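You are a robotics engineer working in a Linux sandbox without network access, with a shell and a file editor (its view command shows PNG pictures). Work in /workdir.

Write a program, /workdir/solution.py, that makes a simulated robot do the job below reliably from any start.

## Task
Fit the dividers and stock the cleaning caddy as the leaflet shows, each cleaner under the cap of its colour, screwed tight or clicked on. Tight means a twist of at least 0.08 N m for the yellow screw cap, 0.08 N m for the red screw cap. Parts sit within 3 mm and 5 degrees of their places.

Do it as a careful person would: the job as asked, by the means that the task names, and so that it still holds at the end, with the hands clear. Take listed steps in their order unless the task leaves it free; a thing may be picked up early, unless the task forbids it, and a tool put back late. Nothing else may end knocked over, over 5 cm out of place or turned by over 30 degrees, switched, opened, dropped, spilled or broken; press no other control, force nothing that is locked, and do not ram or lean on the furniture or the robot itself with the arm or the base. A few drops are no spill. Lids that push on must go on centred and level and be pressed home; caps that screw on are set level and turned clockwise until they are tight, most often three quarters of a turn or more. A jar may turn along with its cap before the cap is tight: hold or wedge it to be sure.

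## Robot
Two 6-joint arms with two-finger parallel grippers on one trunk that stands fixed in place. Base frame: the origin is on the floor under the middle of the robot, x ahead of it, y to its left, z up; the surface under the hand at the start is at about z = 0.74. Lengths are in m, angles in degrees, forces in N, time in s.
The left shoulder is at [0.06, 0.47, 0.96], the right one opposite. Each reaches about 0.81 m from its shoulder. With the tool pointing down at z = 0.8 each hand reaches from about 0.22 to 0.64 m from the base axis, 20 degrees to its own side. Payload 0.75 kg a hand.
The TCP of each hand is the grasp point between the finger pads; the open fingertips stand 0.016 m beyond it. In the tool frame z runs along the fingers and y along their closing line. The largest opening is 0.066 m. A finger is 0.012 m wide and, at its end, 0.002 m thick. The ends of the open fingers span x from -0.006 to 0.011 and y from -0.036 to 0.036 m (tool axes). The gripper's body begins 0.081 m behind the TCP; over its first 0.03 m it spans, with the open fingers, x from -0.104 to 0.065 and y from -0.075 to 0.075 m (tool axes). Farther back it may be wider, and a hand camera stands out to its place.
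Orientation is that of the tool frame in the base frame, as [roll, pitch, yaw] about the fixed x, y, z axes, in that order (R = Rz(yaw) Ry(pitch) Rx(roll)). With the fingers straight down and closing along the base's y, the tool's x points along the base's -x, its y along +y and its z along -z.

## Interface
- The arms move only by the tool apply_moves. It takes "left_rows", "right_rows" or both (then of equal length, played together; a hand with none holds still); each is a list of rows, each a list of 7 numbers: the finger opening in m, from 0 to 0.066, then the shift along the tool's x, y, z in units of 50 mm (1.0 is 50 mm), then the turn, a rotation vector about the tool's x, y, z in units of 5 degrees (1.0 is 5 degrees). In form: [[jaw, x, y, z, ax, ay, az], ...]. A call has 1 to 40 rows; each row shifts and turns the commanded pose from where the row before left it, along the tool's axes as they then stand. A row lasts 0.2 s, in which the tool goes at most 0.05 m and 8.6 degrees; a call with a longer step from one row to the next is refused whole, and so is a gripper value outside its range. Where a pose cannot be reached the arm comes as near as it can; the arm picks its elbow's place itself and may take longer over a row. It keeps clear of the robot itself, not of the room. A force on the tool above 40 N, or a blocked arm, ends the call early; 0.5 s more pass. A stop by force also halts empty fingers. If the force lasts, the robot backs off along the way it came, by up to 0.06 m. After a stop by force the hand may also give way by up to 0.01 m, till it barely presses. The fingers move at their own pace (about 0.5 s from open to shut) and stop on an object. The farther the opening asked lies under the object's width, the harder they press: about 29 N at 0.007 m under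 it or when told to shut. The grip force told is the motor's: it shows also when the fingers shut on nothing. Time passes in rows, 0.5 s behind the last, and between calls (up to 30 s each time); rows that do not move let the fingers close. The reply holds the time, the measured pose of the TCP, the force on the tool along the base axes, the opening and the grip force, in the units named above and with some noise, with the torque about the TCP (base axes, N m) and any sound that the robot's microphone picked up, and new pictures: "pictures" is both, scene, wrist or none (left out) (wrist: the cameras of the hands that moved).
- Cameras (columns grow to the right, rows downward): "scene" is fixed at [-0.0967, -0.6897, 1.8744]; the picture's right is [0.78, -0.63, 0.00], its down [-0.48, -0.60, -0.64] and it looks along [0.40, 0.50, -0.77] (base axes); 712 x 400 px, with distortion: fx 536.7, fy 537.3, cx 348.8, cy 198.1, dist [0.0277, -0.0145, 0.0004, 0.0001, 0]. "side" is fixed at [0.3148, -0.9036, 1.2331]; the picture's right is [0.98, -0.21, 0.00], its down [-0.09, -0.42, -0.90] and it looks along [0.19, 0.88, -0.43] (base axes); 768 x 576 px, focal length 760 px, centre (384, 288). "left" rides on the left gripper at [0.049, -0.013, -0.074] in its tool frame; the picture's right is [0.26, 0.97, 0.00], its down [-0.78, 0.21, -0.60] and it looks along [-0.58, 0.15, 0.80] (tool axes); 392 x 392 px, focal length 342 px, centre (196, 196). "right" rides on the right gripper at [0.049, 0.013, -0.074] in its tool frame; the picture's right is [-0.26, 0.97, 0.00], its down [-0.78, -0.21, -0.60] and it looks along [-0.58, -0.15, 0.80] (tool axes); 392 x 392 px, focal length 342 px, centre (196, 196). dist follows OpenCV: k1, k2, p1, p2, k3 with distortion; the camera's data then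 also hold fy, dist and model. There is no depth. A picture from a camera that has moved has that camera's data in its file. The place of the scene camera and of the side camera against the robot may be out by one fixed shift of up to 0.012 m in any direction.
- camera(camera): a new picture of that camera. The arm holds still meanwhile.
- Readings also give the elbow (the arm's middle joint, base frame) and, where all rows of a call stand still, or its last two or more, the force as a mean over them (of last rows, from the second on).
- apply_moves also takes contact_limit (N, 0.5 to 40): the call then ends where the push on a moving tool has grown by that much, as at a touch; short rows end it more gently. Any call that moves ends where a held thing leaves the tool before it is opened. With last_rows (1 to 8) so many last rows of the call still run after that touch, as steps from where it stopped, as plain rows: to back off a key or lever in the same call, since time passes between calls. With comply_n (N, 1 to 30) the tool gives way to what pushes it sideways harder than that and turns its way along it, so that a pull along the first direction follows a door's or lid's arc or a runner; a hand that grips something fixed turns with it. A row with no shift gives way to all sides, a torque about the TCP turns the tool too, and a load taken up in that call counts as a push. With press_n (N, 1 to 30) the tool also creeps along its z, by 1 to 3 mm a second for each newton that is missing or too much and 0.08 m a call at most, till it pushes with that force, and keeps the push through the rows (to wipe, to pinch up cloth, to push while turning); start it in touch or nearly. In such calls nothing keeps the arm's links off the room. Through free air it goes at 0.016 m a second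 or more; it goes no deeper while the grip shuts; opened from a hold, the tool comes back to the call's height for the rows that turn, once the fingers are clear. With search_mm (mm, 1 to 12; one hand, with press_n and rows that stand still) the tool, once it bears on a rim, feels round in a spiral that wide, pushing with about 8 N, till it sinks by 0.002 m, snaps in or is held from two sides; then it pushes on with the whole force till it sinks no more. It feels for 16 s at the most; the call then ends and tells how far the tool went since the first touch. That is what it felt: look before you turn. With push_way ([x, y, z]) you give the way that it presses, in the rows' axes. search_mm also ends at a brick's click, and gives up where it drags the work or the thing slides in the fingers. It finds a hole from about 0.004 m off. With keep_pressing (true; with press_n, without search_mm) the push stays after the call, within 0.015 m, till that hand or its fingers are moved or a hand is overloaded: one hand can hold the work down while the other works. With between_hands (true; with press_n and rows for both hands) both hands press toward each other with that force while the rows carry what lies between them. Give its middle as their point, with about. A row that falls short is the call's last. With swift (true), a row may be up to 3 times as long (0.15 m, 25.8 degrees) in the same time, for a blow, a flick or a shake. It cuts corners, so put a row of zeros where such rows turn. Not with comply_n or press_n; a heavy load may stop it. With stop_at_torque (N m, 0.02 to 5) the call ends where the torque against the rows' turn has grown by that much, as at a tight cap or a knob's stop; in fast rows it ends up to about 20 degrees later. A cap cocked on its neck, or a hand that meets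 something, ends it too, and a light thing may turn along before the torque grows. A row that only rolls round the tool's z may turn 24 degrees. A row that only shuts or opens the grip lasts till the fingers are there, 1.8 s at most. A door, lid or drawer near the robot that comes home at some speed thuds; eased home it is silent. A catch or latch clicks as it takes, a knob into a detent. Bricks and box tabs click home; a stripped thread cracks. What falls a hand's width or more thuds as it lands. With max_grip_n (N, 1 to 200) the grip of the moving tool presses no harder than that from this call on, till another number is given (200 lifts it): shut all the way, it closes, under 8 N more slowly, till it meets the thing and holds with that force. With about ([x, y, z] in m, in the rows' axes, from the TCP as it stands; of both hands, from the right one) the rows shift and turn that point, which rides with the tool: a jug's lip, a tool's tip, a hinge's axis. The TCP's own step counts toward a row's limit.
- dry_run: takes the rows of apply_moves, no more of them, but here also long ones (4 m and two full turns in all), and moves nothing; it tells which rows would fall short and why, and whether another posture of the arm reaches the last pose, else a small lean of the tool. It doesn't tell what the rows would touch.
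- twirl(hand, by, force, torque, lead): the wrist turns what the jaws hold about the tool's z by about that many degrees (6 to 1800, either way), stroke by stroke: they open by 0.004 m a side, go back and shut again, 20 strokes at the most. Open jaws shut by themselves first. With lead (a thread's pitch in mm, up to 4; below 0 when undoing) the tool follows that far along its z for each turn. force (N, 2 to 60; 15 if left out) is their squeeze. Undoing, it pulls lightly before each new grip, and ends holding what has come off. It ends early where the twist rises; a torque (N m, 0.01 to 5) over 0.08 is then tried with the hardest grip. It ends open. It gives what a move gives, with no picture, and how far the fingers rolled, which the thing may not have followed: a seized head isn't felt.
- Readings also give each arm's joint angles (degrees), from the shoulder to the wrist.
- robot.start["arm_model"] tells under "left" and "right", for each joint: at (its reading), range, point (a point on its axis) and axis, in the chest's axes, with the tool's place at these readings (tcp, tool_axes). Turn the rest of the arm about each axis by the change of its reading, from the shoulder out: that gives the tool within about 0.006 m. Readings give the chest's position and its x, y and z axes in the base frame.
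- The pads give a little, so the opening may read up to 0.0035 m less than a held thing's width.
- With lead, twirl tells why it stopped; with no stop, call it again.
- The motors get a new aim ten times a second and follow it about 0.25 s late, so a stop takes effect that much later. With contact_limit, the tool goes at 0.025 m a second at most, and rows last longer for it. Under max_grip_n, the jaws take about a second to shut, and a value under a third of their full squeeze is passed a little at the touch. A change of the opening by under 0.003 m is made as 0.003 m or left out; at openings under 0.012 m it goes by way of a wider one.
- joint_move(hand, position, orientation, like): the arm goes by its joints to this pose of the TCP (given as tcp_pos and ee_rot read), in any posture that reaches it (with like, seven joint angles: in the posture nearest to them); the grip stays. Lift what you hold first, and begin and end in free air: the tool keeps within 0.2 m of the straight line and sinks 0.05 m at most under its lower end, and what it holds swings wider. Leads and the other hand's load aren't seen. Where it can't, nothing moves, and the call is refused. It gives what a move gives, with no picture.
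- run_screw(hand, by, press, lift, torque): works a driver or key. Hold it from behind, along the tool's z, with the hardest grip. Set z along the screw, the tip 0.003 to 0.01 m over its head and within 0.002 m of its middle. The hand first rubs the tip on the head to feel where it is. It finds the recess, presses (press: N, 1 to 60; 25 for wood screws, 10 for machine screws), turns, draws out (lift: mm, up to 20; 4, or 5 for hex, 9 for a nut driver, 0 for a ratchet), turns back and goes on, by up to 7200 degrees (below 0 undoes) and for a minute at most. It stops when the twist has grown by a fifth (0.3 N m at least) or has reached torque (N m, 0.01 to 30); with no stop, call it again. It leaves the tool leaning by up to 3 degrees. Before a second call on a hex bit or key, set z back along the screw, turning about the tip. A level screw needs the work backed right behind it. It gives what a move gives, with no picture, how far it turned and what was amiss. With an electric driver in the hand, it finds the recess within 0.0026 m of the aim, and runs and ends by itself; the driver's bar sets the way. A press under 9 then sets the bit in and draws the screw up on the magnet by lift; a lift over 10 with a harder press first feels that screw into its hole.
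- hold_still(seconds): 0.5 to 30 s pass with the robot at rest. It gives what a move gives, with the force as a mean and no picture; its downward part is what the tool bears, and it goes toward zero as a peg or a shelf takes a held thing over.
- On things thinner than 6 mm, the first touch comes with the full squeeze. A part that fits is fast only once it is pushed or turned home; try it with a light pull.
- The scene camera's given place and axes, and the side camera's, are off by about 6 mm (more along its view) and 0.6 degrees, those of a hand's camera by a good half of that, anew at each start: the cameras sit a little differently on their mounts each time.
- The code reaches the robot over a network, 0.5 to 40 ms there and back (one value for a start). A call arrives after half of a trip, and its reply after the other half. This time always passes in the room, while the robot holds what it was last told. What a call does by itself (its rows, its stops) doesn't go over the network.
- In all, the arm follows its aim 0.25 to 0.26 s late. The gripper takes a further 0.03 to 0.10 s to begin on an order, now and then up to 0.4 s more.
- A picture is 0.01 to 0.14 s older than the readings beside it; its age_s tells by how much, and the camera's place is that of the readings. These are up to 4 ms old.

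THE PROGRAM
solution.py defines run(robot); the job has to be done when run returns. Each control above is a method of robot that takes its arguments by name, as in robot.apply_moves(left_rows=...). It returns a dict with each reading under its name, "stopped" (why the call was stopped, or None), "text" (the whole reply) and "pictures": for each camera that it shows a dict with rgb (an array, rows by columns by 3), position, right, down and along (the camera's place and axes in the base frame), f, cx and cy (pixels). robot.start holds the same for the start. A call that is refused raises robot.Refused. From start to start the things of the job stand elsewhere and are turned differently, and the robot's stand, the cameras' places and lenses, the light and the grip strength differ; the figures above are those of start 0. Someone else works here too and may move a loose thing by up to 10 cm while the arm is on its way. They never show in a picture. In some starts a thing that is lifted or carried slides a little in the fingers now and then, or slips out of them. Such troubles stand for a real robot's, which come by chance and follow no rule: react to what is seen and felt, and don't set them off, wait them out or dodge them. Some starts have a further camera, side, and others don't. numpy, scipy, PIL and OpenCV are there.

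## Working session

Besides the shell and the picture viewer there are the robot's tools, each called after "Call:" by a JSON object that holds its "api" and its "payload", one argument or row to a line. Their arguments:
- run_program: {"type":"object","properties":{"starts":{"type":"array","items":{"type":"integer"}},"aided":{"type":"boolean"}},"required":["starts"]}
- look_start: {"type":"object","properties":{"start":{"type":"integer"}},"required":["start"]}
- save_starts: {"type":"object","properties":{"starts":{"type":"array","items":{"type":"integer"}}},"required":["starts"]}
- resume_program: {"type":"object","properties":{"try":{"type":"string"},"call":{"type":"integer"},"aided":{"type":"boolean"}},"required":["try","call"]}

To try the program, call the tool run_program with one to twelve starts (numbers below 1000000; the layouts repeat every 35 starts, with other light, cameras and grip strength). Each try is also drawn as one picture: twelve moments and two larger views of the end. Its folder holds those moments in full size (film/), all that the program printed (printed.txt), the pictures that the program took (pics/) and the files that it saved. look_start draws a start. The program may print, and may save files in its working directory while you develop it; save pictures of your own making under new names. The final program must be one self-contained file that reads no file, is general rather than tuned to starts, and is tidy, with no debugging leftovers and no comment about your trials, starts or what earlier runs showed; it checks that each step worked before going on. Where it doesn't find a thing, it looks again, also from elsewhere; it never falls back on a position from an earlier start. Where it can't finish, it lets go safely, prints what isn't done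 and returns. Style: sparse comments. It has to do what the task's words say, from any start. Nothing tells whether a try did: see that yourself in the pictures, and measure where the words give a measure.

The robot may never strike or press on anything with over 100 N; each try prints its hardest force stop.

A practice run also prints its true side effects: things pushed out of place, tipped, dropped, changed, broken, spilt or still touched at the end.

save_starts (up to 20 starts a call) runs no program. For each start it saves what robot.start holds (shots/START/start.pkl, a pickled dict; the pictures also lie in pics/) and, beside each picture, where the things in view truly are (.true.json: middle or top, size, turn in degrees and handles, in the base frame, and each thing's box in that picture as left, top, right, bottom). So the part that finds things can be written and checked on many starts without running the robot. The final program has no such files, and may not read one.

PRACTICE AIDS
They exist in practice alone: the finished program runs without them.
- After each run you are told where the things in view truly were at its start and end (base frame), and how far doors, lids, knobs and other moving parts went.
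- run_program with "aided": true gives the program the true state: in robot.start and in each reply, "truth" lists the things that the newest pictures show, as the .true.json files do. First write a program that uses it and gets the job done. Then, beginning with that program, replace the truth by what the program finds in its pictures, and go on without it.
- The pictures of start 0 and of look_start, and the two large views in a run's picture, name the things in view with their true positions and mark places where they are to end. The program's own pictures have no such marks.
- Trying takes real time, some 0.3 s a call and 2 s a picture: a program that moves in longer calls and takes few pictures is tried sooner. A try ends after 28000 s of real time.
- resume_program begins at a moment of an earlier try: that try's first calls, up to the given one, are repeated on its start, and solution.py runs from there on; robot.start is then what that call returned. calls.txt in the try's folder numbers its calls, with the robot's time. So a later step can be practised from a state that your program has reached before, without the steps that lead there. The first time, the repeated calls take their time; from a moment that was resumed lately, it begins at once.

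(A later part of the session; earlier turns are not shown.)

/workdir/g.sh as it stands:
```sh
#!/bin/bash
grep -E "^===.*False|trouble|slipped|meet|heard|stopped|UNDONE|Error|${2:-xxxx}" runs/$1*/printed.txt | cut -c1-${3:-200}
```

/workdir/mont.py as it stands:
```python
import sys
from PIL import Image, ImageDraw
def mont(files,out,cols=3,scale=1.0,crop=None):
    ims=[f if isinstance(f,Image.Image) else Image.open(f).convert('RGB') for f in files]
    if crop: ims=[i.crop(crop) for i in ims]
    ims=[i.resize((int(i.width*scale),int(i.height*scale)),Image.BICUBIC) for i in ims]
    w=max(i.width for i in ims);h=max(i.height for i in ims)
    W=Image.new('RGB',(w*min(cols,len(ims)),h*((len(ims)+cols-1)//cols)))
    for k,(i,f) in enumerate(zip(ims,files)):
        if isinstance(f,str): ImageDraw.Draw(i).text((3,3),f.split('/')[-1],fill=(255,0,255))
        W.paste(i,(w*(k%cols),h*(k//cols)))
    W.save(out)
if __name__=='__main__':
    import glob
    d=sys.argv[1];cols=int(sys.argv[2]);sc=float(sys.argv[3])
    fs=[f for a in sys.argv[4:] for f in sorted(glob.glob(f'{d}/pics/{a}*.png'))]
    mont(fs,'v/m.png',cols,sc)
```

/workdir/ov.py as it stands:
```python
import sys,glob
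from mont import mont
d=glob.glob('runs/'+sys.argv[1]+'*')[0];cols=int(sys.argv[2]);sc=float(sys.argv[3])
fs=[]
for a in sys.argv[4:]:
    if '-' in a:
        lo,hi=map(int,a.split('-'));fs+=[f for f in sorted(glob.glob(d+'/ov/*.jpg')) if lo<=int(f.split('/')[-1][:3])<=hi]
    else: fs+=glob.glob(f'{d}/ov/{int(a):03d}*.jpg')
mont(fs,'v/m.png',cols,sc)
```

```bash
cd /workdir; grep -v "post 1[01]$\|press 1[345]$" v/d1.txt | cut -c1-100 | grep -v "^[0-9]* \[\].*\[\]$"; ./g.sh 029 "^===|refit" 220
```

```text
=== prepare caddy True call 12 t 8.3
=== fetch_caddy caddy True call 32 t 42.2
=== fit_divider long divider True call 64 t 78.7
=== fit_divider short divider 1 True call 94 t 110.4
=== fit_divider short divider 2 True call 122 t 144.8
=== stock yellow bottle True call 151 t 182.4
=== stock blue can True call 176 t 212.0
=== stock orange can True call 203 t 243.0
=== stock green shaker True call 227 t 275.3
=== stock purple shaker True call 250 t 306.8
trouble: the red bottle is not seen where it should be
trouble: the red bottle is not seen where it should be
=== stock red bottle True call 322 t 395.3
[328] 404s 3  l [0.4359, 0.3178, 0.7708] w0.0525 g0.1 F[0.0, 0.2, 6.7] stopped in row 3 (left hand): the force on the tool passed its limit at 40 N (the readings are from after the stop); the commanded pose is now the me
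trouble: stopped on the way: stopped in row 3 (left hand): the force on the tool passed its limit at 40 N (the readings are from after the stop); the commanded pose is now the measured one
   refit red bottle 0.55 -> 0.92 [  2.22   0.47  -0.72   0.92  -0.75   0.32]
   refit yellow bottle 0.46 -> 0.91 [  2.65   1.72   0.72   0.16  -0.14   0.19]
   refit caddy 0.43 -> 0.70 [  2.40   1.55   0.22  -0.28   0.29   0.01]
trouble: the yellow cap did not take the thread
=== screw_on yellow cap True call 451 t 796.3
=== centre yellow bottle True call 486 t 831.0
[516] 865s 8  l [0.3335, 0.0378, 0.8944] w0.0139 g0.9 F[-1.2, -1.3, 21.6]  ['heard: snap']
=== click_on blue cap True call 521 t 868.2
=== centre blue can True call 561 t 907.7
[588] 938s 8  l [0.3361, -0.0294, 0.895] w0.0111 g0.1 F[2.1, -4.4, 21.5]  ['heard: snap']
=== click_on orange cap True call 593 t 941.1
=== centre orange can True call 651 t 995.7
[681] 1028s 8  l [0.27, 0.1071, 0.8633] w0.0116 g0.0 F[-1.0, -0.4, 18.7]  ['heard: snap']
=== click_on green cap True call 686 t 1031.6
=== centre green shaker True call 686 t 1031.6
[720] 1067s 8  l [0.2684, 0.0366, 0.864] w0.0119 g0.0 F[-0.1, -1.5, 19.9]  ['heard: snap']
=== click_on purple cap True call 725 t 1069.8
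=== centre purple shaker True call 725 t 1069.8
=== screw_on red cap True call 782 t 1242.8
=== centre red bottle True call 801 t 1263.0
=== inspect caddy True call 865 t 1332.8
UNDONE []
```

```bash
cd /workdir && cat > s.sh <<'E'
#!/bin/bash
# s.sh RUN from to [width]
awk -v a=$2 -v b=$3 'match($0,/^ *\[[0-9]+\]/){s=substr($0,RSTART,RLENGTH);gsub(/[^0-9]/,"",s);n=s+0} n>=a&&n<=b' runs/$1*/printed.txt | grep -v "^        miss\|joint_move" | sed 's/  */ /g' | cut -c1-${4:-170}
E
chmod +x s.sh; ./s.sh 029 251 345
```

```text
[251] 311s 13 r [0.4905, -0.3757, 0.8879] w0.0637 g0.1 F[-3.8, -1.0, 0.1] 
 [252] right sees red_bottle:0.80
[253] 312s 2 r [0.4925, -0.3744, 0.8786] w0.0637 g0.1 F[0.1, 0.9, 1.0] 
[254] 314s 6 r [0.4929, -0.3752, 0.8335] w0.0637 g0.0 F[0.4, 0.7, 0.8] 
[255] 315s 1 r [0.4932, -0.3752, 0.8333] w0.0518 g32.6 F[-0.3, -0.2, 10.3] 
[256] 316s 3 r [0.4919, -0.3748, 0.8619] w0.0518 g32.3 F[0.8, 0.1, -5.7] 
[257] 320s 10 l [0.4338, 0.0819, 0.933] w0.0657 g0.1 F[-6.8, 4.1, -0.9] 
 post az 33 dip 32 dist 0.33
[258] 326s 25 r [0.2695, -0.0315, 0.9127] w0.0518 g32.4 F[0.0, 0.7, -0.7] 
 [259] left sees yellow_bot:0.63 red_bottle:0.95 caddy:1.00 blue_can:0.83 orange_can:0.93 purple_sha:0.85
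 [260] right sees caddy:0.86 purple_sha:0.87 short_divi:1.00 long_divid:0.60 red_bottle:0.55
[261] 332s 18 l [0.297, 0.3287, 1.0001] w0.0657 g0.0 F[4.1, -2.5, 1.0] 
[262] 334s 7 l [0.1728, 0.1156, 0.9091] w0.0657 g0.1 F[-1.5, 3.1, -0.4] 
 post az 123 dip 32 dist 0.29
[263] 334s 1 r [0.2698, -0.0324, 0.9094] w0.0518 g32.3 F[0.6, 0.7, -1.1] 
 [264] left sees red_bottle:0.87 green_shak:0.93 purple_sha:0.91 orange_can:0.88 caddy:0.38
 [265] right sees caddy:0.93 purple_sha:0.87 short_divi:0.90 long_divid:0.60 red_bottle:0.56
 off [ 2.77 -1.65 1.26 -0.23 -0.44 -0.49]
[266] 336s 1 r [0.268, -0.0321, 0.9059] w0.0518 g32.2 F[-2.1, -2.5, -2.9] 
 [267] left sees red_bottle:0.87 green_shak:0.96 purple_sha:0.88 orange_can:0.87 caddy:0.38
 [268] right sees caddy:0.71 purple_sha:0.84 short_divi:0.96 red_bottle:0.56
 off [ 0.12 -1.78 -2.89 -0.36 0.24 0.19]
[269] 338s 6 r [0.2674, -0.0335, 0.8407] w0.0518 g32.3 F[0.2, 1.0, -1.6] 
 [270] left sees green_shak:0.96 purple_sha:0.92 orange_can:0.84 caddy:0.39
 [271] right sees purple_sha:0.86 orange_can:0.74 short_divi:0.69 red_bottle:0.40 caddy:0.56
trouble: the red bottle is not seen where it should be
 TRUE red bottle [0.266, -0.032, 0.805] yaw=-89.0 tilt=1 foot_top_z=[0.749, 0.862]
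 TRUE red screw cap [0.522, 0.248, 0.753] yaw=-90.0 tilt=0 foot_top_z=[0.744, 0.763]
[273] 340s 1 l [0.1731, 0.1147, 0.9091] w0.0657 g0.0 F[-0.5, 3.2, -0.1] 
[274] 341s 3 l [0.1727, 0.1148, 0.9422] w0.0657 g0.1 F[-0.4, -0.6, -2.6] 
[276] 342s 1 l [0.1723, 0.1153, 0.9391] w0.0657 g0.1 F[-0.5, 1.3, 1.1] 
[277] 344s 4 r [0.2685, -0.0321, 0.9014] w0.0518 g32.5 F[-0.1, 0.3, -5.6] 
[279] 346s 8 l [0.445, 0.1958, 1.0155] w0.0657 g0.1 F[-3.3, 2.3, -2.6] 
 [280] left sees orange_cap:1.00 red_cap:0.88 green_cap:0.84 purple_cap:0.70 blue_cap:0.82 caddy:0.99
[281] 349s 6 l [0.295, 0.3257, 1.0012] w0.0657 g0.1 F[2.7, -0.3, 0.3] 
[282] 352s 11 l [0.0957, -0.0314, 0.8982] w0.0657 g0.0 F[0.8, 4.3, 0.1] 
 post az -178 dip 30 dist 0.28
[283] 353s 1 r [0.2653, -0.0342, 0.9033] w0.0518 g32.6 F[1.3, 1.7, -5.5] 
 [284] left sees red_bottle:0.83 caddy:0.87 purple_sha:0.86 blue_can:0.90
 [285] right sees purple_sha:0.72 orange_can:0.77 short_divi:0.97 red_bottle:0.54 caddy:0.24
[286] 359s 18 r [0.2958, -0.332, 1.0044] w0.0518 g32.4 F[3.4, 0.6, -1.2] 
[287] 363s 20 l [0.4323, 0.0822, 0.9294] w0.0657 g0.1 F[-6.0, 4.8, -0.6] 
 post az 33 dip 31 dist 0.32
[288] 367s 17 r [0.2644, -0.0319, 0.9071] w0.0518 g32.3 F[-0.5, 0.6, -1.7] 
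 [289] left sees yellow_bot:0.61 red_bottle:1.00 caddy:0.99 blue_can:0.89 orange_can:0.88 purple_sha:0.87
 [290] right sees caddy:0.61 purple_sha:0.86 short_divi:0.88 red_bottle:0.56
 off [ -3.10 -0.34 -1.00 -0.11 0.16 -0.41]
[291] 368s 1 r [0.2679, -0.031, 0.9075] w0.0518 g32.5 F[-3.4, -4.5, -3.0] 
 [292] left sees red_bottle:1.00 caddy:0.99 blue_can:0.83 orange_can:0.88 purple_sha:0.87 yellow_bot:0.58
 [293] right sees caddy:0.87 purple_sha:0.86 short_divi:0.94 red_bottle:0.55
 off [ 0.80 0.32 -0.00 -0.03 -0.02 -0.04]
[294] 371s 6 r [0.267, -0.0344, 0.8394] w0.0518 g32.4 F[0.1, -0.2, -1.0] 
 [295] left sees caddy:0.98 blue_can:0.85 orange_can:0.90 purple_sha:1.00 yellow_bot:0.57 short_divi:0.62
 [296] right sees purple_sha:0.80 orange_can:0.72 short_divi:0.68 red_bottle:0.38 caddy:0.54
trouble: the red bottle is not seen where it should be
 TRUE red bottle [0.265, -0.033, 0.803] yaw=-89.0 tilt=1 foot_top_z=[0.746, 0.86]
 TRUE red screw cap [0.522, 0.248, 0.753] yaw=-90.0 tilt=0 foot_top_z=[0.744, 0.763]
[298] 372s 1 l [0.4325, 0.0824, 0.9296] w0.0657 g0.1 F[-6.6, 5.4, -2.5] 
[299] 374s 3 l [0.4326, 0.0833, 0.9558] w0.0657 g0.1 F[-6.4, 4.8, -1.3] 
[301] 375s 1 l [0.4324, 0.0842, 0.9579] w0.0657 g0.1 F[-1.8, 1.8, -0.1] 
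[302] 376s 4 r [0.2665, -0.0332, 0.8993] w0.0518 g32.3 F[0.4, 1.0, -5.7] 
[304] 380s 13 l [0.4434, 0.1955, 1.0207] w0.0657 g0.0 F[-3.7, 3.9, -1.5] 
 [305] left sees orange_cap:1.00 red_cap:0.88 green_cap:0.86 purple_cap:0.67 blue_cap:0.82 caddy:0.98
[306] 383s 8 l [0.1713, 0.1156, 0.9138] w0.0657 g0.0 F[0.4, -4.6, -0.9] 
 post az 123 dip 33 dist 0.29
[307] 384s 1 r [0.266, -0.0321, 0.9101] w0.0518 g32.4 F[0.5, -0.5, -5.7] 
 [308] left sees red_bottle:0.88 green_shak:0.96 purple_sha:0.92 orange_can:0.90 caddy:0.56
 [309] right sees caddy:0.61 purple_sha:0.89 short_divi:0.81 red_bottle:0.56
[310] 387s 6 l [0.0981, 0.0077, 0.9036] w0.0657 g0.1 F[0.9, 3.9, -0.6] 
 post az 168 dip 31 dist 0.29
[311] 388s 1 r [0.2672, -0.0308, 0.9107] w0.0518 g32.2 F[-3.6, -4.8, -3.5] 
 [312] left sees red_bottle:0.74 caddy:0.89 purple_sha:0.84 blue_can:0.97
 [313] right sees caddy:0.79 purple_sha:0.88 short_divi:0.88 red_bottle:0.55
 off [ 1.35 0.86 2.54 -0.24 -0.19 -0.17]
[314] 390s 6 r [0.2661, -0.0311, 0.8399] w0.0518 g32.7 F[0.1, 0.6, -1.3] 
 [315] left sees caddy:0.90 purple_sha:0.96 blue_can:1.00 orange_can:0.92 red_bottle:0.47
 [316] right sees purple_sha:0.65 orange_can:0.74 short_divi:0.74 red_bottle:0.42 caddy:0.57
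 off [ 0.19 0.68 -1.40 -0.24 0.03 0.04]
[317] 392s 2 r [0.2656, -0.0322, 0.8355] w0.0518 g32.7 F[0.7, 0.7, 10.6] 
 off [ -0.43 0.19 0.11 -0.04 0.01 -0.22]
[318] 393s 1 r [0.2657, -0.0319, 0.8335] w0.0629 g0.1 F[0.0, 0.5, 0.9] 
[319] 394s 4 r [0.2669, -0.0298, 0.8977] w0.0629 g0.0 F[0.3, 0.5, -3.0] 
[320] 395s 1 r [0.2677, -0.0303, 0.8987] w0.0658 g0.0 F[0.1, 2.2, -1.9] 
 [321] left sees red_bottle:0.69 caddy:0.89 purple_sha:1.00 blue_can:0.97 orange_can:0.82
 [322] right sees blue_cap:1.00 red_bottle:0.90 caddy:0.82 purple_sha:0.90 orange_can:0.73 short_divi:0.64
 END off red bottle [ -1.44 0.73 0.19 0.24 -0.11 -0.02]
=== stock red bottle True call 322 t 395.3
grip yellow cap [ 0.00 0.00 13.30] cost 2 [-179.90 0.08 150.00]
[323] 399s 10 l [0.3021, 0.3258, 1.0003] w0.0657 g0.1 F[-2.4, 1.3, -1.2] 
[324] 400s 6 l [0.4334, 0.3171, 0.7954] w0.0657 g0.0 F[-3.3, 0.6, 1.2] 
 [325] left sees yellow_cap:0.87 orange_cap:0.96 red_cap:0.96 green_cap:1.00
[326] 401s 2 l [0.4321, 0.3189, 0.782] w0.0526 g0.0 F[1.2, -1.2, 0.9] 
[327] 402s 3 l [0.4336, 0.3187, 0.7705] w0.0526 g0.2 F[-9.3, 4.7, 26.0] 
[328] 404s 3 l [0.4359, 0.3178, 0.7708] w0.0525 g0.1 F[0.0, 0.2, 6.7] stopped in row 3 (left hand): the force on the tool passed its limit at 40 N (the readings are from 
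trouble: stopped on the way: stopped in row 3 (left hand): the force on the tool passed its limit at 40 N (the readings are from after the stop); the commanded pose is no
 TRUE yellow bottle [0.333, 0.107, 0.8] yaw=-89.0 tilt=0 foot_top_z=[0.744, 0.856]
 TRUE yellow screw cap [0.434, 0.318, 0.749] yaw=131.0 tilt=0 foot_top_z=[0.74, 0.759]
[330] 405s 1 l [0.4365, 0.3191, 0.7708] w0.0634 g0.1 F[2.1, 0.6, 6.3] 
[331] 406s 5 l [0.4428, 0.3167, 0.8298] w0.0636 g0.0 F[0.6, -0.1, -4.0] 
[333] 408s 1 l [0.4458, 0.3156, 0.829] w0.0636 g0.0 F[0.1, 0.9, 1.6] 
[334] 409s 1 r [0.2682, -0.0294, 0.899] w0.0658 g0.1 F[0.9, 2.0, 0.4] 
[335] 410s 3 r [0.2686, -0.0293, 0.9212] w0.0658 g0.1 F[0.0, 0.5, -1.5] 
[337] 411s 1 r [0.2696, -0.029, 0.9211] w0.0658 g0.1 F[2.1, 5.1, 0.7] 
[338] 414s 9 r [0.2036, -0.0653, 1.0235] w0.0658 g0.1 F[0.7, 0.4, -1.8] 
 refit red bottle 0.55 -> 0.92 [ 2.22 0.47 -0.72 0.92 -0.75 0.32]
 refit yellow bottle 0.46 -> 0.91 [ 2.65 1.72 0.72 0.16 -0.14 0.19]
 refit caddy 0.43 -> 0.70 [ 2.40 1.55 0.22 -0.28 0.29 0.01]
 [339] right sees purple_cap:0.96 blue_cap:0.97 orange_cap:0.97 green_cap:0.96 red_cap:0.95 long_divid:0.75 red_bottle:0.92 yellow_bot:0.91 caddy:0.70 orange_can:0.53 pur
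[340] 415s 2 r [0.2174, -0.0313, 0.9941] w0.0658 g0.1 F[-0.2, 1.6, 2.2] 
 [341] right sees purple_cap:1.00 blue_cap:0.93 orange_cap:0.97 green_cap:1.00 red_cap:1.00 red_bottle:0.78 yellow_bot:0.89 caddy:0.69 orange_can:0.71 purple_sha:0.96 blu
[342] 417s 7 l [0.291, 0.322, 1.0212] w0.0636 g0.1 F[1.1, 0.2, -2.0] 
 [343] left sees yellow_cap:0.92 red_cap:0.96 green_cap:0.94 blue_cap:1.00 orange_cap:0.69
grip yellow cap [ 0.00 0.00 13.30] cost 11 [179.96 0.08 105.00]
[344] 420s 8 l [0.4336, 0.3199, 0.7976] w0.0636 g0.0 F[-2.8, 0.8, 0.8] 
 [345] left sees yellow_cap:0.87 orange_cap:0.90 red_cap:1.00 green_cap:0.98 purple_cap:0.97
```

```bash
cd /workdir && ./s.sh 029 346 486 210 | grep -v "sees"
```

```text
[346] 421s 2 l [0.4317, 0.3196, 0.7807] w0.0535 g0.0 F[1.9, -0.1, 0.8] 
[347] 422s 3 l [0.4319, 0.3206, 0.7571] w0.0535 g0.1 F[0.0, 1.2, 1.3] 
[348] 423s 5 l [0.4356, 0.3182, 0.7593] w0.0535 g0.2 F[-2.1, 1.1, 1.1] 
[349] 425s 1 l [0.4364, 0.3186, 0.7591] w0.0349 g33.3 F[-2.8, 2.0, 3.5] 
[350] 426s 2 l [0.438, 0.3183, 0.7821] w0.0349 g32.4 F[0.1, -0.2, -3.9] 
[351] 429s 9 r [0.4172, -0.0722, 0.9649] w0.0658 g0.0 F[-4.6, -3.8, -1.6] 
 post az -66 dip 31 dist 0.33
[352] 433s 15 l [0.3291, 0.1086, 0.8906] w0.0349 g33.1 F[-2.9, 3.7, 0.1] 
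 off [ -2.42 0.91 6.75 -1.16 -2.55 0.30]
[355] 434s 2 l [0.331, 0.1052, 0.8845] w0.0349 g33.1 F[-3.5, 3.5, -1.3] 
[356] 436s 4 l [0.3301, 0.1088, 0.8805] w0.0349 g33.1 F[0.3, -0.9, 1.2] 
[357] 437s 5 l [0.3306, 0.1067, 0.8825] w0.0349 g33.0 F[-0.4, -0.4, 1.0] 
 off [ -1.93 -0.51 -0.98 -0.53 0.63 -0.08]
[360] 438s 1 l [0.3317, 0.1063, 0.8854] w0.0349 g32.9 F[-2.3, 2.6, -1.4] 
 off [ -0.41 -1.00 1.67 -0.27 -0.27 -0.30]
[363] 441s 6 l [0.3318, 0.107, 0.8693] w0.0347 g33.3 F[-0.4, 0.3, 3.2] 
 set on [ -0.34 -1.03 -1.45 0.50 0.48 -0.01]
 TRUE yellow bottle [0.332, 0.108, 0.8] yaw=-90.0 tilt=1 foot_top_z=[0.744, 0.857]
 TRUE yellow screw cap [0.332, 0.107, 0.858] yaw=175.0 tilt=1 foot_top_z=[0.849, 0.868]
[367] 448s twirl {'hand': 'left', 'by': 100.0, 'force': 15, 'torque': 0.15, 'lead': 3} l [0.3325, 0.1083, 0.866] w0.054 g0.0 F[-1.3, 2.1, -0.2] ['fingers rolled: 100.0', 'strokes: 2']
[369] 453s 20 l [0.3305, 0.1074, 0.8682] w0.049 g0.0 F[-2.4, 2.5, -0.5] 
[370] 461s twirl {'hand': 'left', 'by': 100.0, 'force': 15, 'torque': 0.15, 'lead': 3} l [0.3325, 0.1057, 0.8679] w0.0522 g0.0 F[-2.3, 1.4, 0.3] ['fingers rolled: 100.0', 'strokes: 2']
[372] 467s 20 l [0.3296, 0.1065, 0.8678] w0.0491 g0.0 F[-2.0, 2.8, 0.6] 
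[373] 474s twirl {'hand': 'left', 'by': 100.0, 'force': 15, 'torque': 0.15, 'lead': 3} l [0.3326, 0.1068, 0.868] w0.0538 g0.0 F[-1.6, 1.0, 1.3] ['fingers rolled: 100.0', 'strokes: 2']
[375] 480s 20 l [0.3297, 0.1071, 0.8678] w0.0489 g0.0 F[-2.3, 3.0, 0.3] 
[376] 487s twirl {'hand': 'left', 'by': 100.0, 'force': 15, 'torque': 0.15, 'lead': 3} l [0.3314, 0.1067, 0.8674] w0.054 g0.1 F[-2.1, 3.2, 0.5] ['fingers rolled: 100.0', 'strokes: 2']
[378] 492s 20 l [0.3299, 0.108, 0.8672] w0.0491 g0.0 F[-2.4, 2.1, 0.1] 
[379] 500s twirl {'hand': 'left', 'by': 100.0, 'force': 15, 'torque': 0.15, 'lead': 3} l [0.3332, 0.1062, 0.8677] w0.0538 g0.1 F[-0.9, 0.4, 0.9] ['fingers rolled: 100.0', 'strokes: 2']
[381] 505s 20 l [0.33, 0.1075, 0.8671] w0.0489 g0.1 F[-2.3, 4.2, 0.3] 
[382] 513s twirl {'hand': 'left', 'by': 100.0, 'force': 15, 'torque': 0.15, 'lead': 3} l [0.3314, 0.1069, 0.8659] w0.0533 g0.1 F[-2.5, 4.1, 0.5] ['fingers rolled: 100.0', 'strokes: 2']
[384] 518s 20 l [0.3301, 0.1079, 0.8666] w0.0493 g0.1 F[-2.1, 2.7, 0.5] 
[385] 526s twirl {'hand': 'left', 'by': 100.0, 'force': 15, 'torque': 0.15, 'lead': 3} l [0.3327, 0.1073, 0.8668] w0.0542 g0.1 F[-0.2, -1.6, 1.6] ['fingers rolled: 100.0', 'strokes: 2']
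[387] 531s 20 l [0.3299, 0.1069, 0.8679] w0.0491 g0.0 F[-0.3, 1.1, 0.9] 
[388] 546s twirl {'hand': 'left', 'by': 100.0, 'force': 15, 'torque': 0.15, 'lead': 3} l [0.3304, 0.107, 0.8677] w0.0542 g0.1 F[-1.0, 0.8, -0.3] the twist at the wrist rose to the torque asked for ['fingers rol
[390] 548s 4 l [0.3305, 0.1088, 0.8672] w0.0491 g0.1 F[0.5, -1.8, -2.5] 
[391] 561s twirl {'hand': 'left', 'by': 100.0, 'force': 15, 'torque': 0.15, 'lead': 3} l [0.3303, 0.1076, 0.8672] w0.0526 g0.2 F[-1.1, 1.5, -0.6] the twist at the wrist rose to the torque asked for ['fingers ro
[393] 562s 2 l [0.3296, 0.1097, 0.8675] w0.0487 g0.1 F[-1.0, 1.3, 0.1] 
[394] 575s twirl {'hand': 'left', 'by': 100.0, 'force': 15, 'torque': 0.15, 'lead': 3} l [0.3299, 0.109, 0.867] w0.0526 g0.0 F[-0.8, 0.2, -0.5] the twist at the wrist rose to the torque asked for ['fingers roll
[396] 577s 3 l [0.3301, 0.1079, 0.9087] w0.0526 g0.0 F[1.4, -1.1, -1.9] 
[397] 578s 1 l [0.3306, 0.108, 0.909] w0.0657 g0.0 F[1.0, -0.3, -2.5] 
 sits [ -0.59 0.38 5.79 1.29 -0.62 0.00]
 TRUE yellow bottle [0.333, 0.107, 0.8] yaw=-101.0 tilt=0 foot_top_z=[0.744, 0.856]
 TRUE yellow screw cap [0.333, 0.107, 0.852] yaw=164.0 tilt=0 foot_top_z=[0.842, 0.861]
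[401] 581s 5 l [0.3258, 0.1107, 0.9016] w0.0505 g0.1 F[3.4, -3.6, -0.8] 
[402] 582s 4 l [0.3259, 0.111, 0.8698] w0.0505 g0.1 F[0.1, -0.2, 1.5] 
[403] 646s twirl {'hand': 'left', 'by': -900, 'force': 20, 'lead': -3} l [0.33, 0.1157, 0.8834] w0.0657 g0.1 F[0.5, -1.5, -0.5] ['fingers rolled: -640.0', 'strokes: 5']
trouble: the yellow cap did not take the thread
 TRUE yellow bottle [0.332, 0.109, 0.8] yaw=-86.0 tilt=0 foot_top_z=[0.744, 0.856]
 TRUE yellow screw cap [0.332, 0.109, 0.857] yaw=84.0 tilt=0 foot_top_z=[0.848, 0.867]
[406] 647s 1 l [0.33, 0.1157, 0.8834] w0.0657 g0.1 F[-1.4, 0.7, -0.5] 
[407] 648s 4 l [0.3316, 0.115, 0.9459] w0.0657 g0.0 F[0.7, -0.7, -1.7] 
[409] 650s 1 l [0.3324, 0.1141, 0.9459] w0.0657 g0.0 F[0.2, 0.5, -1.0] 
[410] 650s 1 r [0.417, -0.0711, 0.9654] w0.0658 g0.1 F[1.0, 0.5, 0.0] 
[411] 652s 3 r [0.4161, -0.0729, 0.9947] w0.0658 g0.1 F[0.1, 0.5, -1.9] 
[413] 653s 1 r [0.4159, -0.0726, 0.995] w0.0658 g0.0 F[1.6, 0.9, 0.6] 
[414] 655s 9 r [0.2028, -0.0626, 1.0209] w0.0658 g0.0 F[-1.6, -3.9, -1.8] 
[416] 658s 8 r [0.2973, -0.3313, 1.0072] w0.0658 g0.0 F[2.6, 1.7, 0.7] 
[417] 663s 21 l [0.2052, 0.1908, 1.0266] w0.0657 g0.1 F[1.9, -4.3, 1.1] 
[419] 665s 6 l [0.33, 0.1104, 0.9008] w0.0505 g0.0 F[-2.4, 3.0, 1.0] 
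[420] 667s 4 l [0.3277, 0.1102, 0.8683] w0.0505 g0.1 F[0.2, 0.4, 1.8] 
[421] 674s twirl {'hand': 'left', 'by': 100.0, 'force': 15, 'torque': 0.15, 'lead': 3} l [0.3275, 0.1102, 0.8669] w0.0538 g0.0 F[0.4, -0.1, 0.7] ['fingers rolled: 100.0', 'strokes: 2']
[423] 680s 20 l [0.3264, 0.1117, 0.8644] w0.0489 g0.1 F[0.3, -0.2, -0.8] 
[424] 688s twirl {'hand': 'left', 'by': 100.0, 'force': 15, 'torque': 0.15, 'lead': 3} l [0.3286, 0.1121, 0.8649] w0.0538 g0.1 F[0.0, 0.8, -0.3] ['fingers rolled: 100.0', 'strokes: 2']
[426] 693s 20 l [0.328, 0.1101, 0.8683] w0.0489 g0.1 F[-1.0, 1.5, -0.5] 
[427] 701s twirl {'hand': 'left', 'by': 100.0, 'force': 15, 'torque': 0.15, 'lead': 3} l [0.329, 0.1085, 0.8688] w0.0522 g0.1 F[0.1, -0.6, 0.7] ['fingers rolled: 100.0', 'strokes: 2']
[429] 706s 20 l [0.327, 0.1107, 0.8643] w0.0491 g0.0 F[-0.2, 0.5, -0.9] 
[430] 714s twirl {'hand': 'left', 'by': 100.0, 'force': 15, 'torque': 0.15, 'lead': 3} l [0.3306, 0.1127, 0.865] w0.0535 g0.1 F[-2.1, 2.9, -0.7] ['fingers rolled: 100.0', 'strokes: 2']
[432] 719s 20 l [0.3252, 0.1116, 0.866] w0.0484 g0.0 F[1.6, -2.4, -2.0] 
[433] 727s twirl {'hand': 'left', 'by': 100.0, 'force': 15, 'torque': 0.15, 'lead': 3} l [0.3274, 0.112, 0.8667] w0.0536 g0.1 F[-0.1, -0.1, -1.7] ['fingers rolled: 100.0', 'strokes: 2']
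[435] 732s 20 l [0.3281, 0.1081, 0.867] w0.0486 g0.0 F[-2.3, 3.1, 0.6] 
[436] 740s twirl {'hand': 'left', 'by': 100.0, 'force': 15, 'torque': 0.15, 'lead': 3} l [0.3289, 0.1078, 0.8667] w0.0522 g0.0 F[-0.5, 0.1, -0.4] ['fingers rolled: 100.0', 'strokes: 2']
[438] 745s 20 l [0.3272, 0.1107, 0.8677] w0.0491 g0.0 F[2.5, -1.7, -2.2] 
[439] 761s twirl {'hand': 'left', 'by': 100.0, 'force': 15, 'torque': 0.15, 'lead': 3} l [0.327, 0.1113, 0.8689] w0.0526 g0.0 F[-0.9, 1.5, -0.1] the twist at the wrist rose to the torque asked for ['fingers rol
[441] 764s 8 l [0.3265, 0.1109, 0.8648] w0.0486 g0.1 F[0.5, -0.7, 1.6] 
[442] 777s twirl {'hand': 'left', 'by': 100.0, 'force': 15, 'torque': 0.15, 'lead': 3} l [0.3246, 0.1105, 0.8656] w0.0519 g0.1 F[1.2, -2.3, 0.5] the twist at the wrist rose to the torque asked for ['fingers rol
[444] 779s 4 l [0.3271, 0.1106, 0.8671] w0.049 g0.1 F[3.4, -4.5, -1.0] 
[445] 794s twirl {'hand': 'left', 'by': 100.0, 'force': 15, 'torque': 0.15, 'lead': 3} l [0.3254, 0.1108, 0.8649] w0.0514 g0.0 F[-0.8, 0.7, -0.3] the twist at the wrist rose to the torque asked for ['fingers ro
[447] 795s 3 l [0.3263, 0.1106, 0.9078] w0.0514 g0.1 F[0.9, 0.0, -1.8] 
[448] 796s 1 l [0.3262, 0.1102, 0.9096] w0.0659 g0.1 F[1.9, -1.8, -0.3] 
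 sits [ 1.13 -0.74 -2.20 -2.03 0.21 -0.00]
 TRUE yellow bottle [0.338, 0.102, 0.8] yaw=-99.0 tilt=0 foot_top_z=[0.744, 0.856]
 TRUE yellow screw cap [0.338, 0.102, 0.852] yaw=166.0 tilt=0 foot_top_z=[0.842, 0.861]
=== screw_on yellow cap True call 451 t 796.3
 END off yellow bottle [ 0.57 -3.21 0.04 0.01 0.07 -8.19]
grip yellow bottle [ 0.00 0.00 111.60] cost 1 [179.88 -0.00 135.00]
[452] 798s 2 l [0.3343, 0.1031, 0.9044] w0.0659 g0.1 F[-3.2, 2.8, -0.4] 
[454] 799s 2 l [0.3351, 0.1035, 0.8892] w0.0531 g0.1 F[-0.1, 0.1, 1.3] 
[455] 800s 3 l [0.3351, 0.1047, 0.8643] w0.0531 g0.1 F[0.1, -1.3, 1.6] 
[456] 802s 1 l [0.3355, 0.1055, 0.8634] w0.0347 g33.1 F[0.1, -0.6, 3.8] 
[457] 802s 1 l [0.3349, 0.1062, 0.8682] w0.0347 g33.1 F[0.4, -0.9, -5.6] 
[458] 806s 13 r [0.4173, -0.069, 0.9245] w0.0658 g0.0 F[-5.0, -3.3, -1.6] 
 post az -66 dip 31 dist 0.32
[459] 807s 2 l [0.3339, 0.1096, 0.8679] w0.0347 g33.2 F[3.5, -4.3, -3.8] 
 off [ -0.10 0.53 -4.44 -0.43 1.22 -0.26]
[462] 809s 2 l [0.3324, 0.1092, 0.8651] w0.0347 g33.3 F[3.9, -3.6, -3.6] 
[463] 810s 4 l [0.3315, 0.1089, 0.8646] w0.0347 g33.4 F[0.6, -0.5, -0.9] 
 off [ 0.11 0.47 -1.68 -0.07 0.03 0.21]
[464] 811s 1 l [0.3307, 0.1083, 0.8645] w0.0456 g0.1 F[0.1, 1.0, 0.6] 
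[465] 812s 4 l [0.3311, 0.1082, 0.928] w0.0456 g0.1 F[-0.1, 0.3, -2.3] 
[466] 813s 1 l [0.3307, 0.108, 0.9292] w0.0657 g0.0 F[0.8, -0.7, -1.8] 
 END off yellow bottle [ -0.88 2.17 0.20 -0.07 0.01 1.54]
grip yellow bottle [ 0.00 0.00 111.30] cost 1 [179.87 0.09 135.00]
[469] 815s 2 l [0.3352, 0.1101, 0.9047] w0.0657 g0.0 F[0.1, 0.0, 1.5] 
[471] 816s 2 l [0.3351, 0.1086, 0.8884] w0.0526 g0.0 F[0.3, -0.2, 1.7] 
[472] 817s 3 l [0.3352, 0.1094, 0.8637] w0.0526 g0.2 F[-1.2, -0.5, 1.7] 
[473] 819s 1 l [0.3352, 0.1091, 0.8629] w0.034 g33.2 F[-0.1, 0.7, 9.9] 
[474] 819s 1 l [0.3351, 0.1095, 0.8686] w0.034 g33.1 F[0.3, -1.7, -4.7] 
[475] 822s 8 r [0.2425, -0.0297, 0.9045] w0.0658 g0.1 F[1.9, 4.6, -0.1] 
 post az -126 dip 31 dist 0.29
[476] 823s 1 l [0.3365, 0.1067, 0.8699] w0.034 g33.1 F[-3.0, 3.8, -3.6] 
 off [ 1.28 -0.62 1.25 -0.14 0.20 0.81]
[479] 825s 3 l [0.3357, 0.1081, 0.8632] w0.034 g32.8 F[1.0, 0.3, 7.1] 
[480] 826s 4 l [0.3357, 0.1081, 0.8634] w0.034 g32.5 F[-0.8, 1.1, 5.1] 
[481] 828s 4 l [0.335, 0.1081, 0.8629] w0.034 g33.2 F[-0.6, 1.4, 9.1] 
 off [ 0.32 0.44 0.17 -0.36 -0.12 -0.17]
[482] 828s 1 l [0.3342, 0.1087, 0.86] w0.0449 g0.1 F[0.6, -0.4, 2.0] 
[483] 830s 5 l [0.3352, 0.1088, 0.9226] w0.0449 g0.1 F[-0.2, 0.1, -2.8] 
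[484] 831s 1 l [0.3357, 0.1089, 0.9231] w0.0659 g0.1 F[0.1, -0.9, -2.4] 
 END off yellow bottle [ -0.51 1.41 0.27 -0.18 -0.06 -0.76]
=== centre yellow bottle True call 486 t 831.0
grip blue cap [ 0.00 0.00 22.26] cost 6 [179.56 4.86 134.96]
```

```bash
cd /workdir && ./s.sh 029 398 399 250; ./s.sh 029 449 450 250; python3 ov.py 029 3 1 398 399 450 270 271 295; (OMP_NUM_THREADS=1 python3 rec.py 029 src_029 > v/rec.txt 2>&1 &)
```

```text
 [398] left sees yellow_cap:0.74 purple_cap:0.96 blue_cap:1.00 yellow_bot:0.74 caddy:0.94 purple_sha:0.62 short_divi:0.62 blue_can:0.56
 [399] right sees purple_cap:0.98 blue_cap:1.00 green_cap:0.94 red_cap:1.00 caddy:0.98 orange_can:0.88 blue_can:0.94 purple_sha:0.78 green_shak:0.93 long_divid:0.80
 sits [ -0.59 0.38 5.79 1.29 -0.62 0.00]
 TRUE yellow bottle [0.333, 0.107, 0.8] yaw=-101.0 tilt=0 foot_top_z=[0.744, 0.856]
 TRUE yellow screw cap [0.333, 0.107, 0.852] yaw=164.0 tilt=0 foot_top_z=[0.842, 0.861]
 [449] left sees yellow_cap:0.84 purple_cap:0.95 orange_cap:0.84 blue_cap:1.00 green_cap:1.00 caddy:0.89 blue_can:0.67 purple_sha:0.70 long_divid:0.64 yellow_bot:0.72
 [450] right sees 
 sits [ 1.13 -0.74 -2.20 -2.03 0.21 -0.00]
 TRUE yellow bottle [0.338, 0.102, 0.8] yaw=-99.0 tilt=0 foot_top_z=[0.744, 0.856]
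 TRUE yellow screw cap [0.338, 0.102, 0.852] yaw=166.0 tilt=0 foot_top_z=[0.842, 0.861]
=== screw_on yellow cap True call 451 t 796.3
 END off yellow bottle [ 0.57 -3.21 0.04 0.01 0.07 -8.19]
grip yellow bottle [ 0.00 0.00 111.60] cost 1 [179.88 -0.00 135.00]
```

View /workdir/v/m.png

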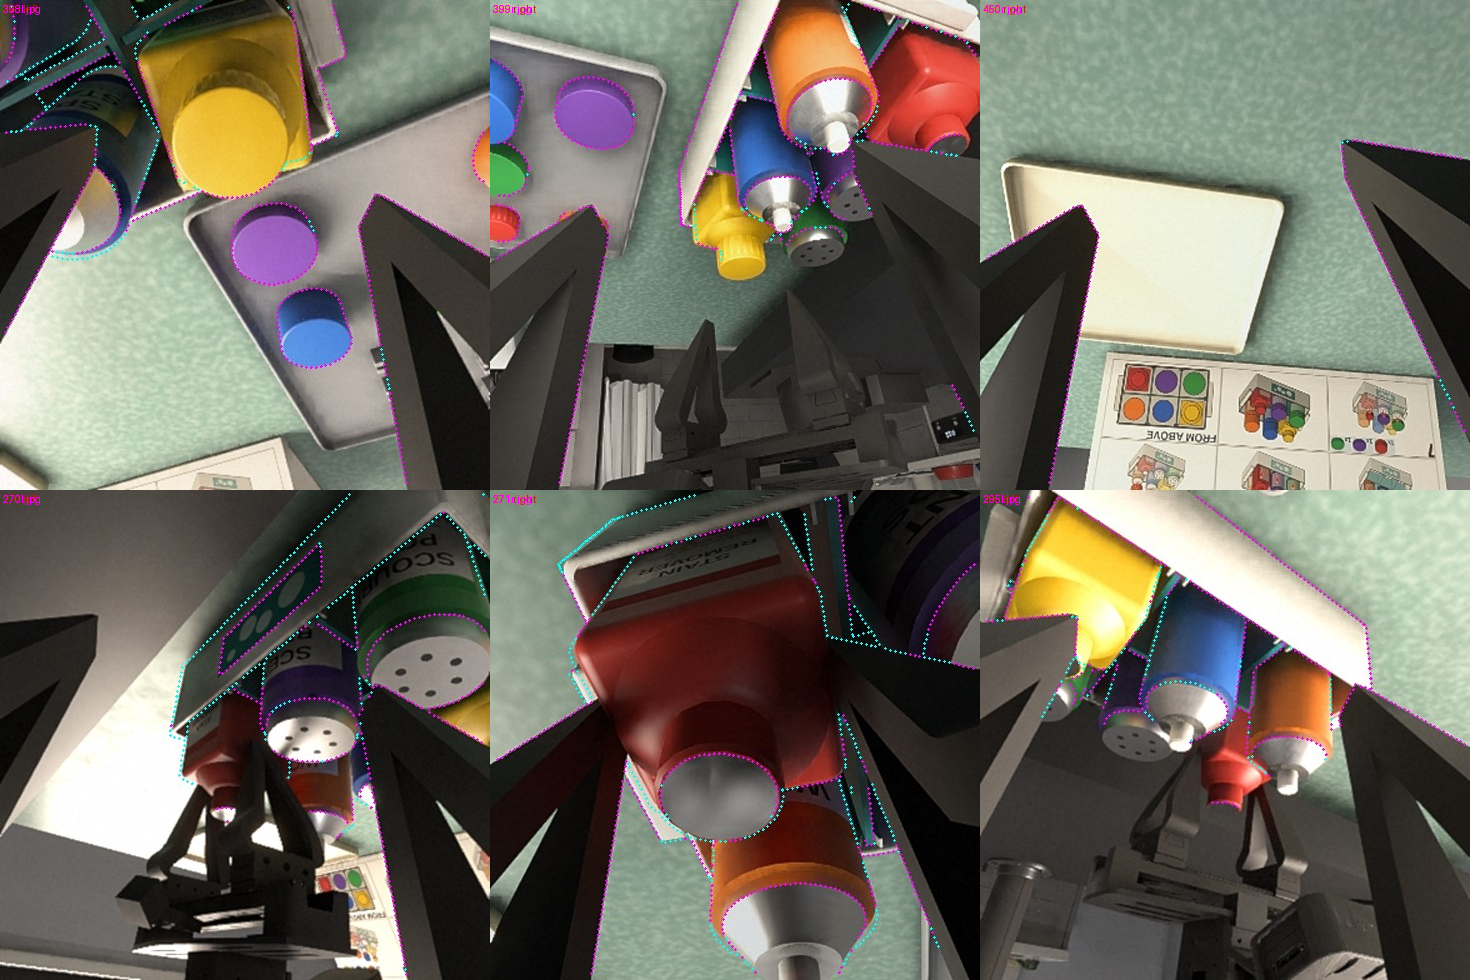

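```bash
cd /workdir && ./s.sh 029 516 865 150 | grep -E "off|===|grip|post|sits|TRUE (blue can|orange can|red bottle)"; cat v/rec.txt
```

```text
 sits [ -0.01 -0.02 -0.29 -0.86 0.35 -0.00]
 TRUE blue can [0.335, 0.039, 0.807] yaw=-91.0 tilt=0 foot_top_z=[0.744, 0.87]
=== click_on blue cap True call 521 t 868.2
 END off blue can [ -1.69 2.07 -0.01 -0.01 0.00 -0.00]
grip blue can [ 0.00 0.00 122.26] cost 1 [179.82 0.01 120.00]
 post az -114 dip 31 dist 0.29
 off [ 2.94 -1.98 1.28 -1.16 -0.86 0.43]
 off [ 0.55 -1.41 2.09 -0.06 -0.22 0.71]
 off [ -0.82 0.07 -0.21 -0.11 0.00 -0.09]
 END off blue can [ -1.85 1.24 -0.05 -0.03 -0.03 -0.00]
grip blue can [ 0.00 0.00 122.03] cost 1 [179.78 0.05 120.00]
 post az -55 dip 41 dist 0.38
 off [ 1.09 0.46 -2.12 -0.71 -0.58 0.23]
 off [ 1.73 0.34 -0.31 -0.25 -0.36 0.03]
 END off blue can [ -0.36 1.84 0.00 -0.01 0.03 0.00]
=== centre blue can True call 561 t 907.7
grip orange cap [ 0.00 0.00 22.26] cost 0 [179.86 -0.17 150.00]
 post az -72 dip 23 dist 0.29
 off [ -4.29 -0.59 18.37 -0.86 -0.57 0.02]
 off [ 0.48 -1.24 2.27 -0.28 -0.30 0.13]
 TRUE orange can [0.336, -0.03, 0.807] yaw=-92.0 tilt=0 foot_top_z=[0.744, 0.87]
 sits [ 0.02 0.20 0.09 0.58 0.19 -0.00]
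 TRUE orange can [0.336, -0.03, 0.807] yaw=-92.0 tilt=0 foot_top_z=[0.744, 0.87]
 sits [ 0.04 0.14 -0.08 0.61 0.20 -0.00]
 TRUE orange can [0.336, -0.03, 0.807] yaw=-92.0 tilt=0 foot_top_z=[0.744, 0.87]
=== click_on orange cap True call 593 t 941.1
 END off orange can [ 0.44 2.76 0.01 -0.00 0.02 0.00]
grip orange can [ 0.00 0.00 122.26] cost 0 [179.77 -0.02 120.00]
 post az -118 dip 31 dist 0.29
 off [ 0.32 0.09 0.56 -0.12 0.15 0.01]
 off [ 1.37 -0.80 -1.03 -0.32 -0.31 0.03]
 END off orange can [ -2.46 4.70 -0.03 -0.02 0.01 -0.00]
grip orange can [ 0.00 0.00 122.08] cost 0 [179.77 -0.02 120.00]
 post az -57 dip 32 dist 0.37
 off [ 1.24 -0.49 5.50 -0.96 -0.86 -0.10]
 off [ -0.11 1.99 -1.11 0.17 0.42 0.14]
 off [ -0.22 -0.80 0.45 -0.40 -0.08 0.06]
 END off orange can [ -3.21 4.16 -0.07 -0.12 -0.03 -0.00]
grip orange can [ 0.00 0.00 122.04] cost 0 [179.77 0.07 120.00]
 post az -87 dip 33 dist 0.33
 off [ 0.17 1.31 -0.84 -0.34 -0.09 0.41]
 off [ -0.68 -0.45 0.89 -0.21 0.02 0.19]
 END off orange can [ -0.58 1.18 0.10 0.02 0.07 0.00]
=== centre orange can True call 651 t 995.7
grip green cap [ 0.00 0.00 12.00] cost 1 [179.63 0.27 150.00]
 post az -76 dip 31 dist 0.29
 off [ -5.82 1.75 6.44 0.47 0.08 0.94]
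 off [ -0.43 -0.30 -0.98 0.22 0.28 0.43]
 sits [ -0.04 0.07 0.15 -0.63 -0.50 -0.00]
 sits [ 0.02 0.02 -0.05 0.29 0.04 0.00]
=== click_on green cap True call 686 t 1031.6
 END off green shaker [ -0.54 0.31 -0.00 0.00 0.00 0.00]
=== centre green shaker True call 686 t 1031.6
grip purple cap [ 0.00 0.00 12.00] cost 0 [179.71 -0.01 135.00]
 post az -77 dip 22 dist 0.29
 off [ -2.87 -1.42 9.42 -1.23 0.69 0.05]
 off [ -1.49 1.01 -2.08 -0.01 -0.02 0.58]
 off [ 0.41 1.36 -0.47 0.71 -0.10 0.08]
 sits [ -0.01 0.05 -0.15 -0.18 -0.22 -0.00]
 sits [ 0.01 0.00 -0.23 -0.47 0.16 -0.00]
=== click_on purple cap True call 725 t 1069.8
 END off purple shaker [ 0.69 -0.33 -0.00 -0.01 0.00 -0.00]
=== centre purple shaker True call 725 t 1069.8
grip red cap [ 0.00 0.00 13.30] cost 1 [-179.87 -0.06 150.00]
 post az -109 dip 23 dist 0.25
 off [ -4.07 2.78 7.80 -0.89 0.11 0.07]
 off [ 0.89 1.89 -3.43 0.26 -0.04 -0.81]
 off [ -0.30 -0.36 0.69 -0.02 0.30 0.08]
 TRUE red bottle [0.265, -0.031, 0.8] yaw=-92.0 tilt=0 foot_top_z=[0.744, 0.856]
 sits [ -0.17 -0.33 -0.46 -0.10 -0.02 -0.00]
 TRUE red bottle [0.267, -0.03, 0.8] yaw=-104.0 tilt=0 foot_top_z=[0.744, 0.856]
=== screw_on red cap True call 782 t 1242.8
 END off red bottle [ 0.48 1.65 0.24 0.06 -0.05 -12.18]
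grip red bottle [ 0.00 0.00 111.60] cost 4 [179.66 0.05 135.00]
 post az -80 dip 31 dist 0.29
 off [ 0.32 -2.82 2.75 -0.99 -0.50 0.03]
 off [ 1.03 -0.45 0.38 -0.36 0.03 0.10]
 END off red bottle [ 1.33 0.26 0.31 0.03 -0.14 -0.27]
=== centre red bottle True call 801 t 1263.0
 END off yellow bottle [ -0.63 1.70 0.27 -0.11 -0.08 -0.91]
 END off blue can [ -0.39 1.94 -0.04 -0.13 -0.15 -0.00]
 END off orange can [ -0.99 1.91 0.14 -0.12 0.09 -0.00]
 END off green shaker [ -0.20 0.05 -0.12 -0.18 -0.08 -0.00]
 END off purple shaker [ 0.59 -0.06 -0.04 -0.02 -0.07 -0.00]
 END off red bottle [ 1.40 0.77 0.13 -0.01 -0.09 -0.22]
 END off orange can [ -0.99 1.91 0.14 -0.12 0.09 -0.00]
grip orange can [ 0.00 0.00 122.07] cost 0 [179.89 -0.04 120.00]
 post az -88 dip 32 dist 0.32
 off [ 0.48 4.05 -6.66 1.05 0.29 0.48]
 off [ -2.94 2.61 -5.74 0.75 0.56 0.42]
 off [ -2.92 1.61 -0.05 0.14 0.39 0.10]
 off [ 0.17 1.17 0.12 0.28 -0.12 -0.07]
 END off orange can [ -1.56 3.85 0.03 -0.02 0.02 0.00]
grip orange can [ 0.00 0.00 122.08] cost 0 [179.77 -0.10 120.00]
 post az -132 dip 31 dist 0.29
 off [ 0.24 -0.91 3.13 -0.92 -0.23 0.63]
 off [ 0.58 0.17 0.77 0.00 -0.01 0.21]
 END off orange can [ 0.72 1.13 0.20 -0.04 -0.15 -0.00]
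 END off yellow bottle [ -0.53 1.63 0.28 -0.12 -0.07 -0.75]
 END off blue can [ -0.32 1.93 -0.01 -0.08 -0.17 -0.00]
 END off orange can [ 0.82 1.57 0.23 -0.06 -0.16 -0.00]
 END off green shaker [ -0.12 0.00 -0.11 -0.16 -0.07 -0.00]
 END off purple shaker [ 0.64 -0.22 0.02 -0.03 -0.05 -0.00]
 END off red bottle [ 1.48 0.43 0.76 -0.16 -0.03 -0.26]
=== inspect caddy True call 865 t 1332.8
```

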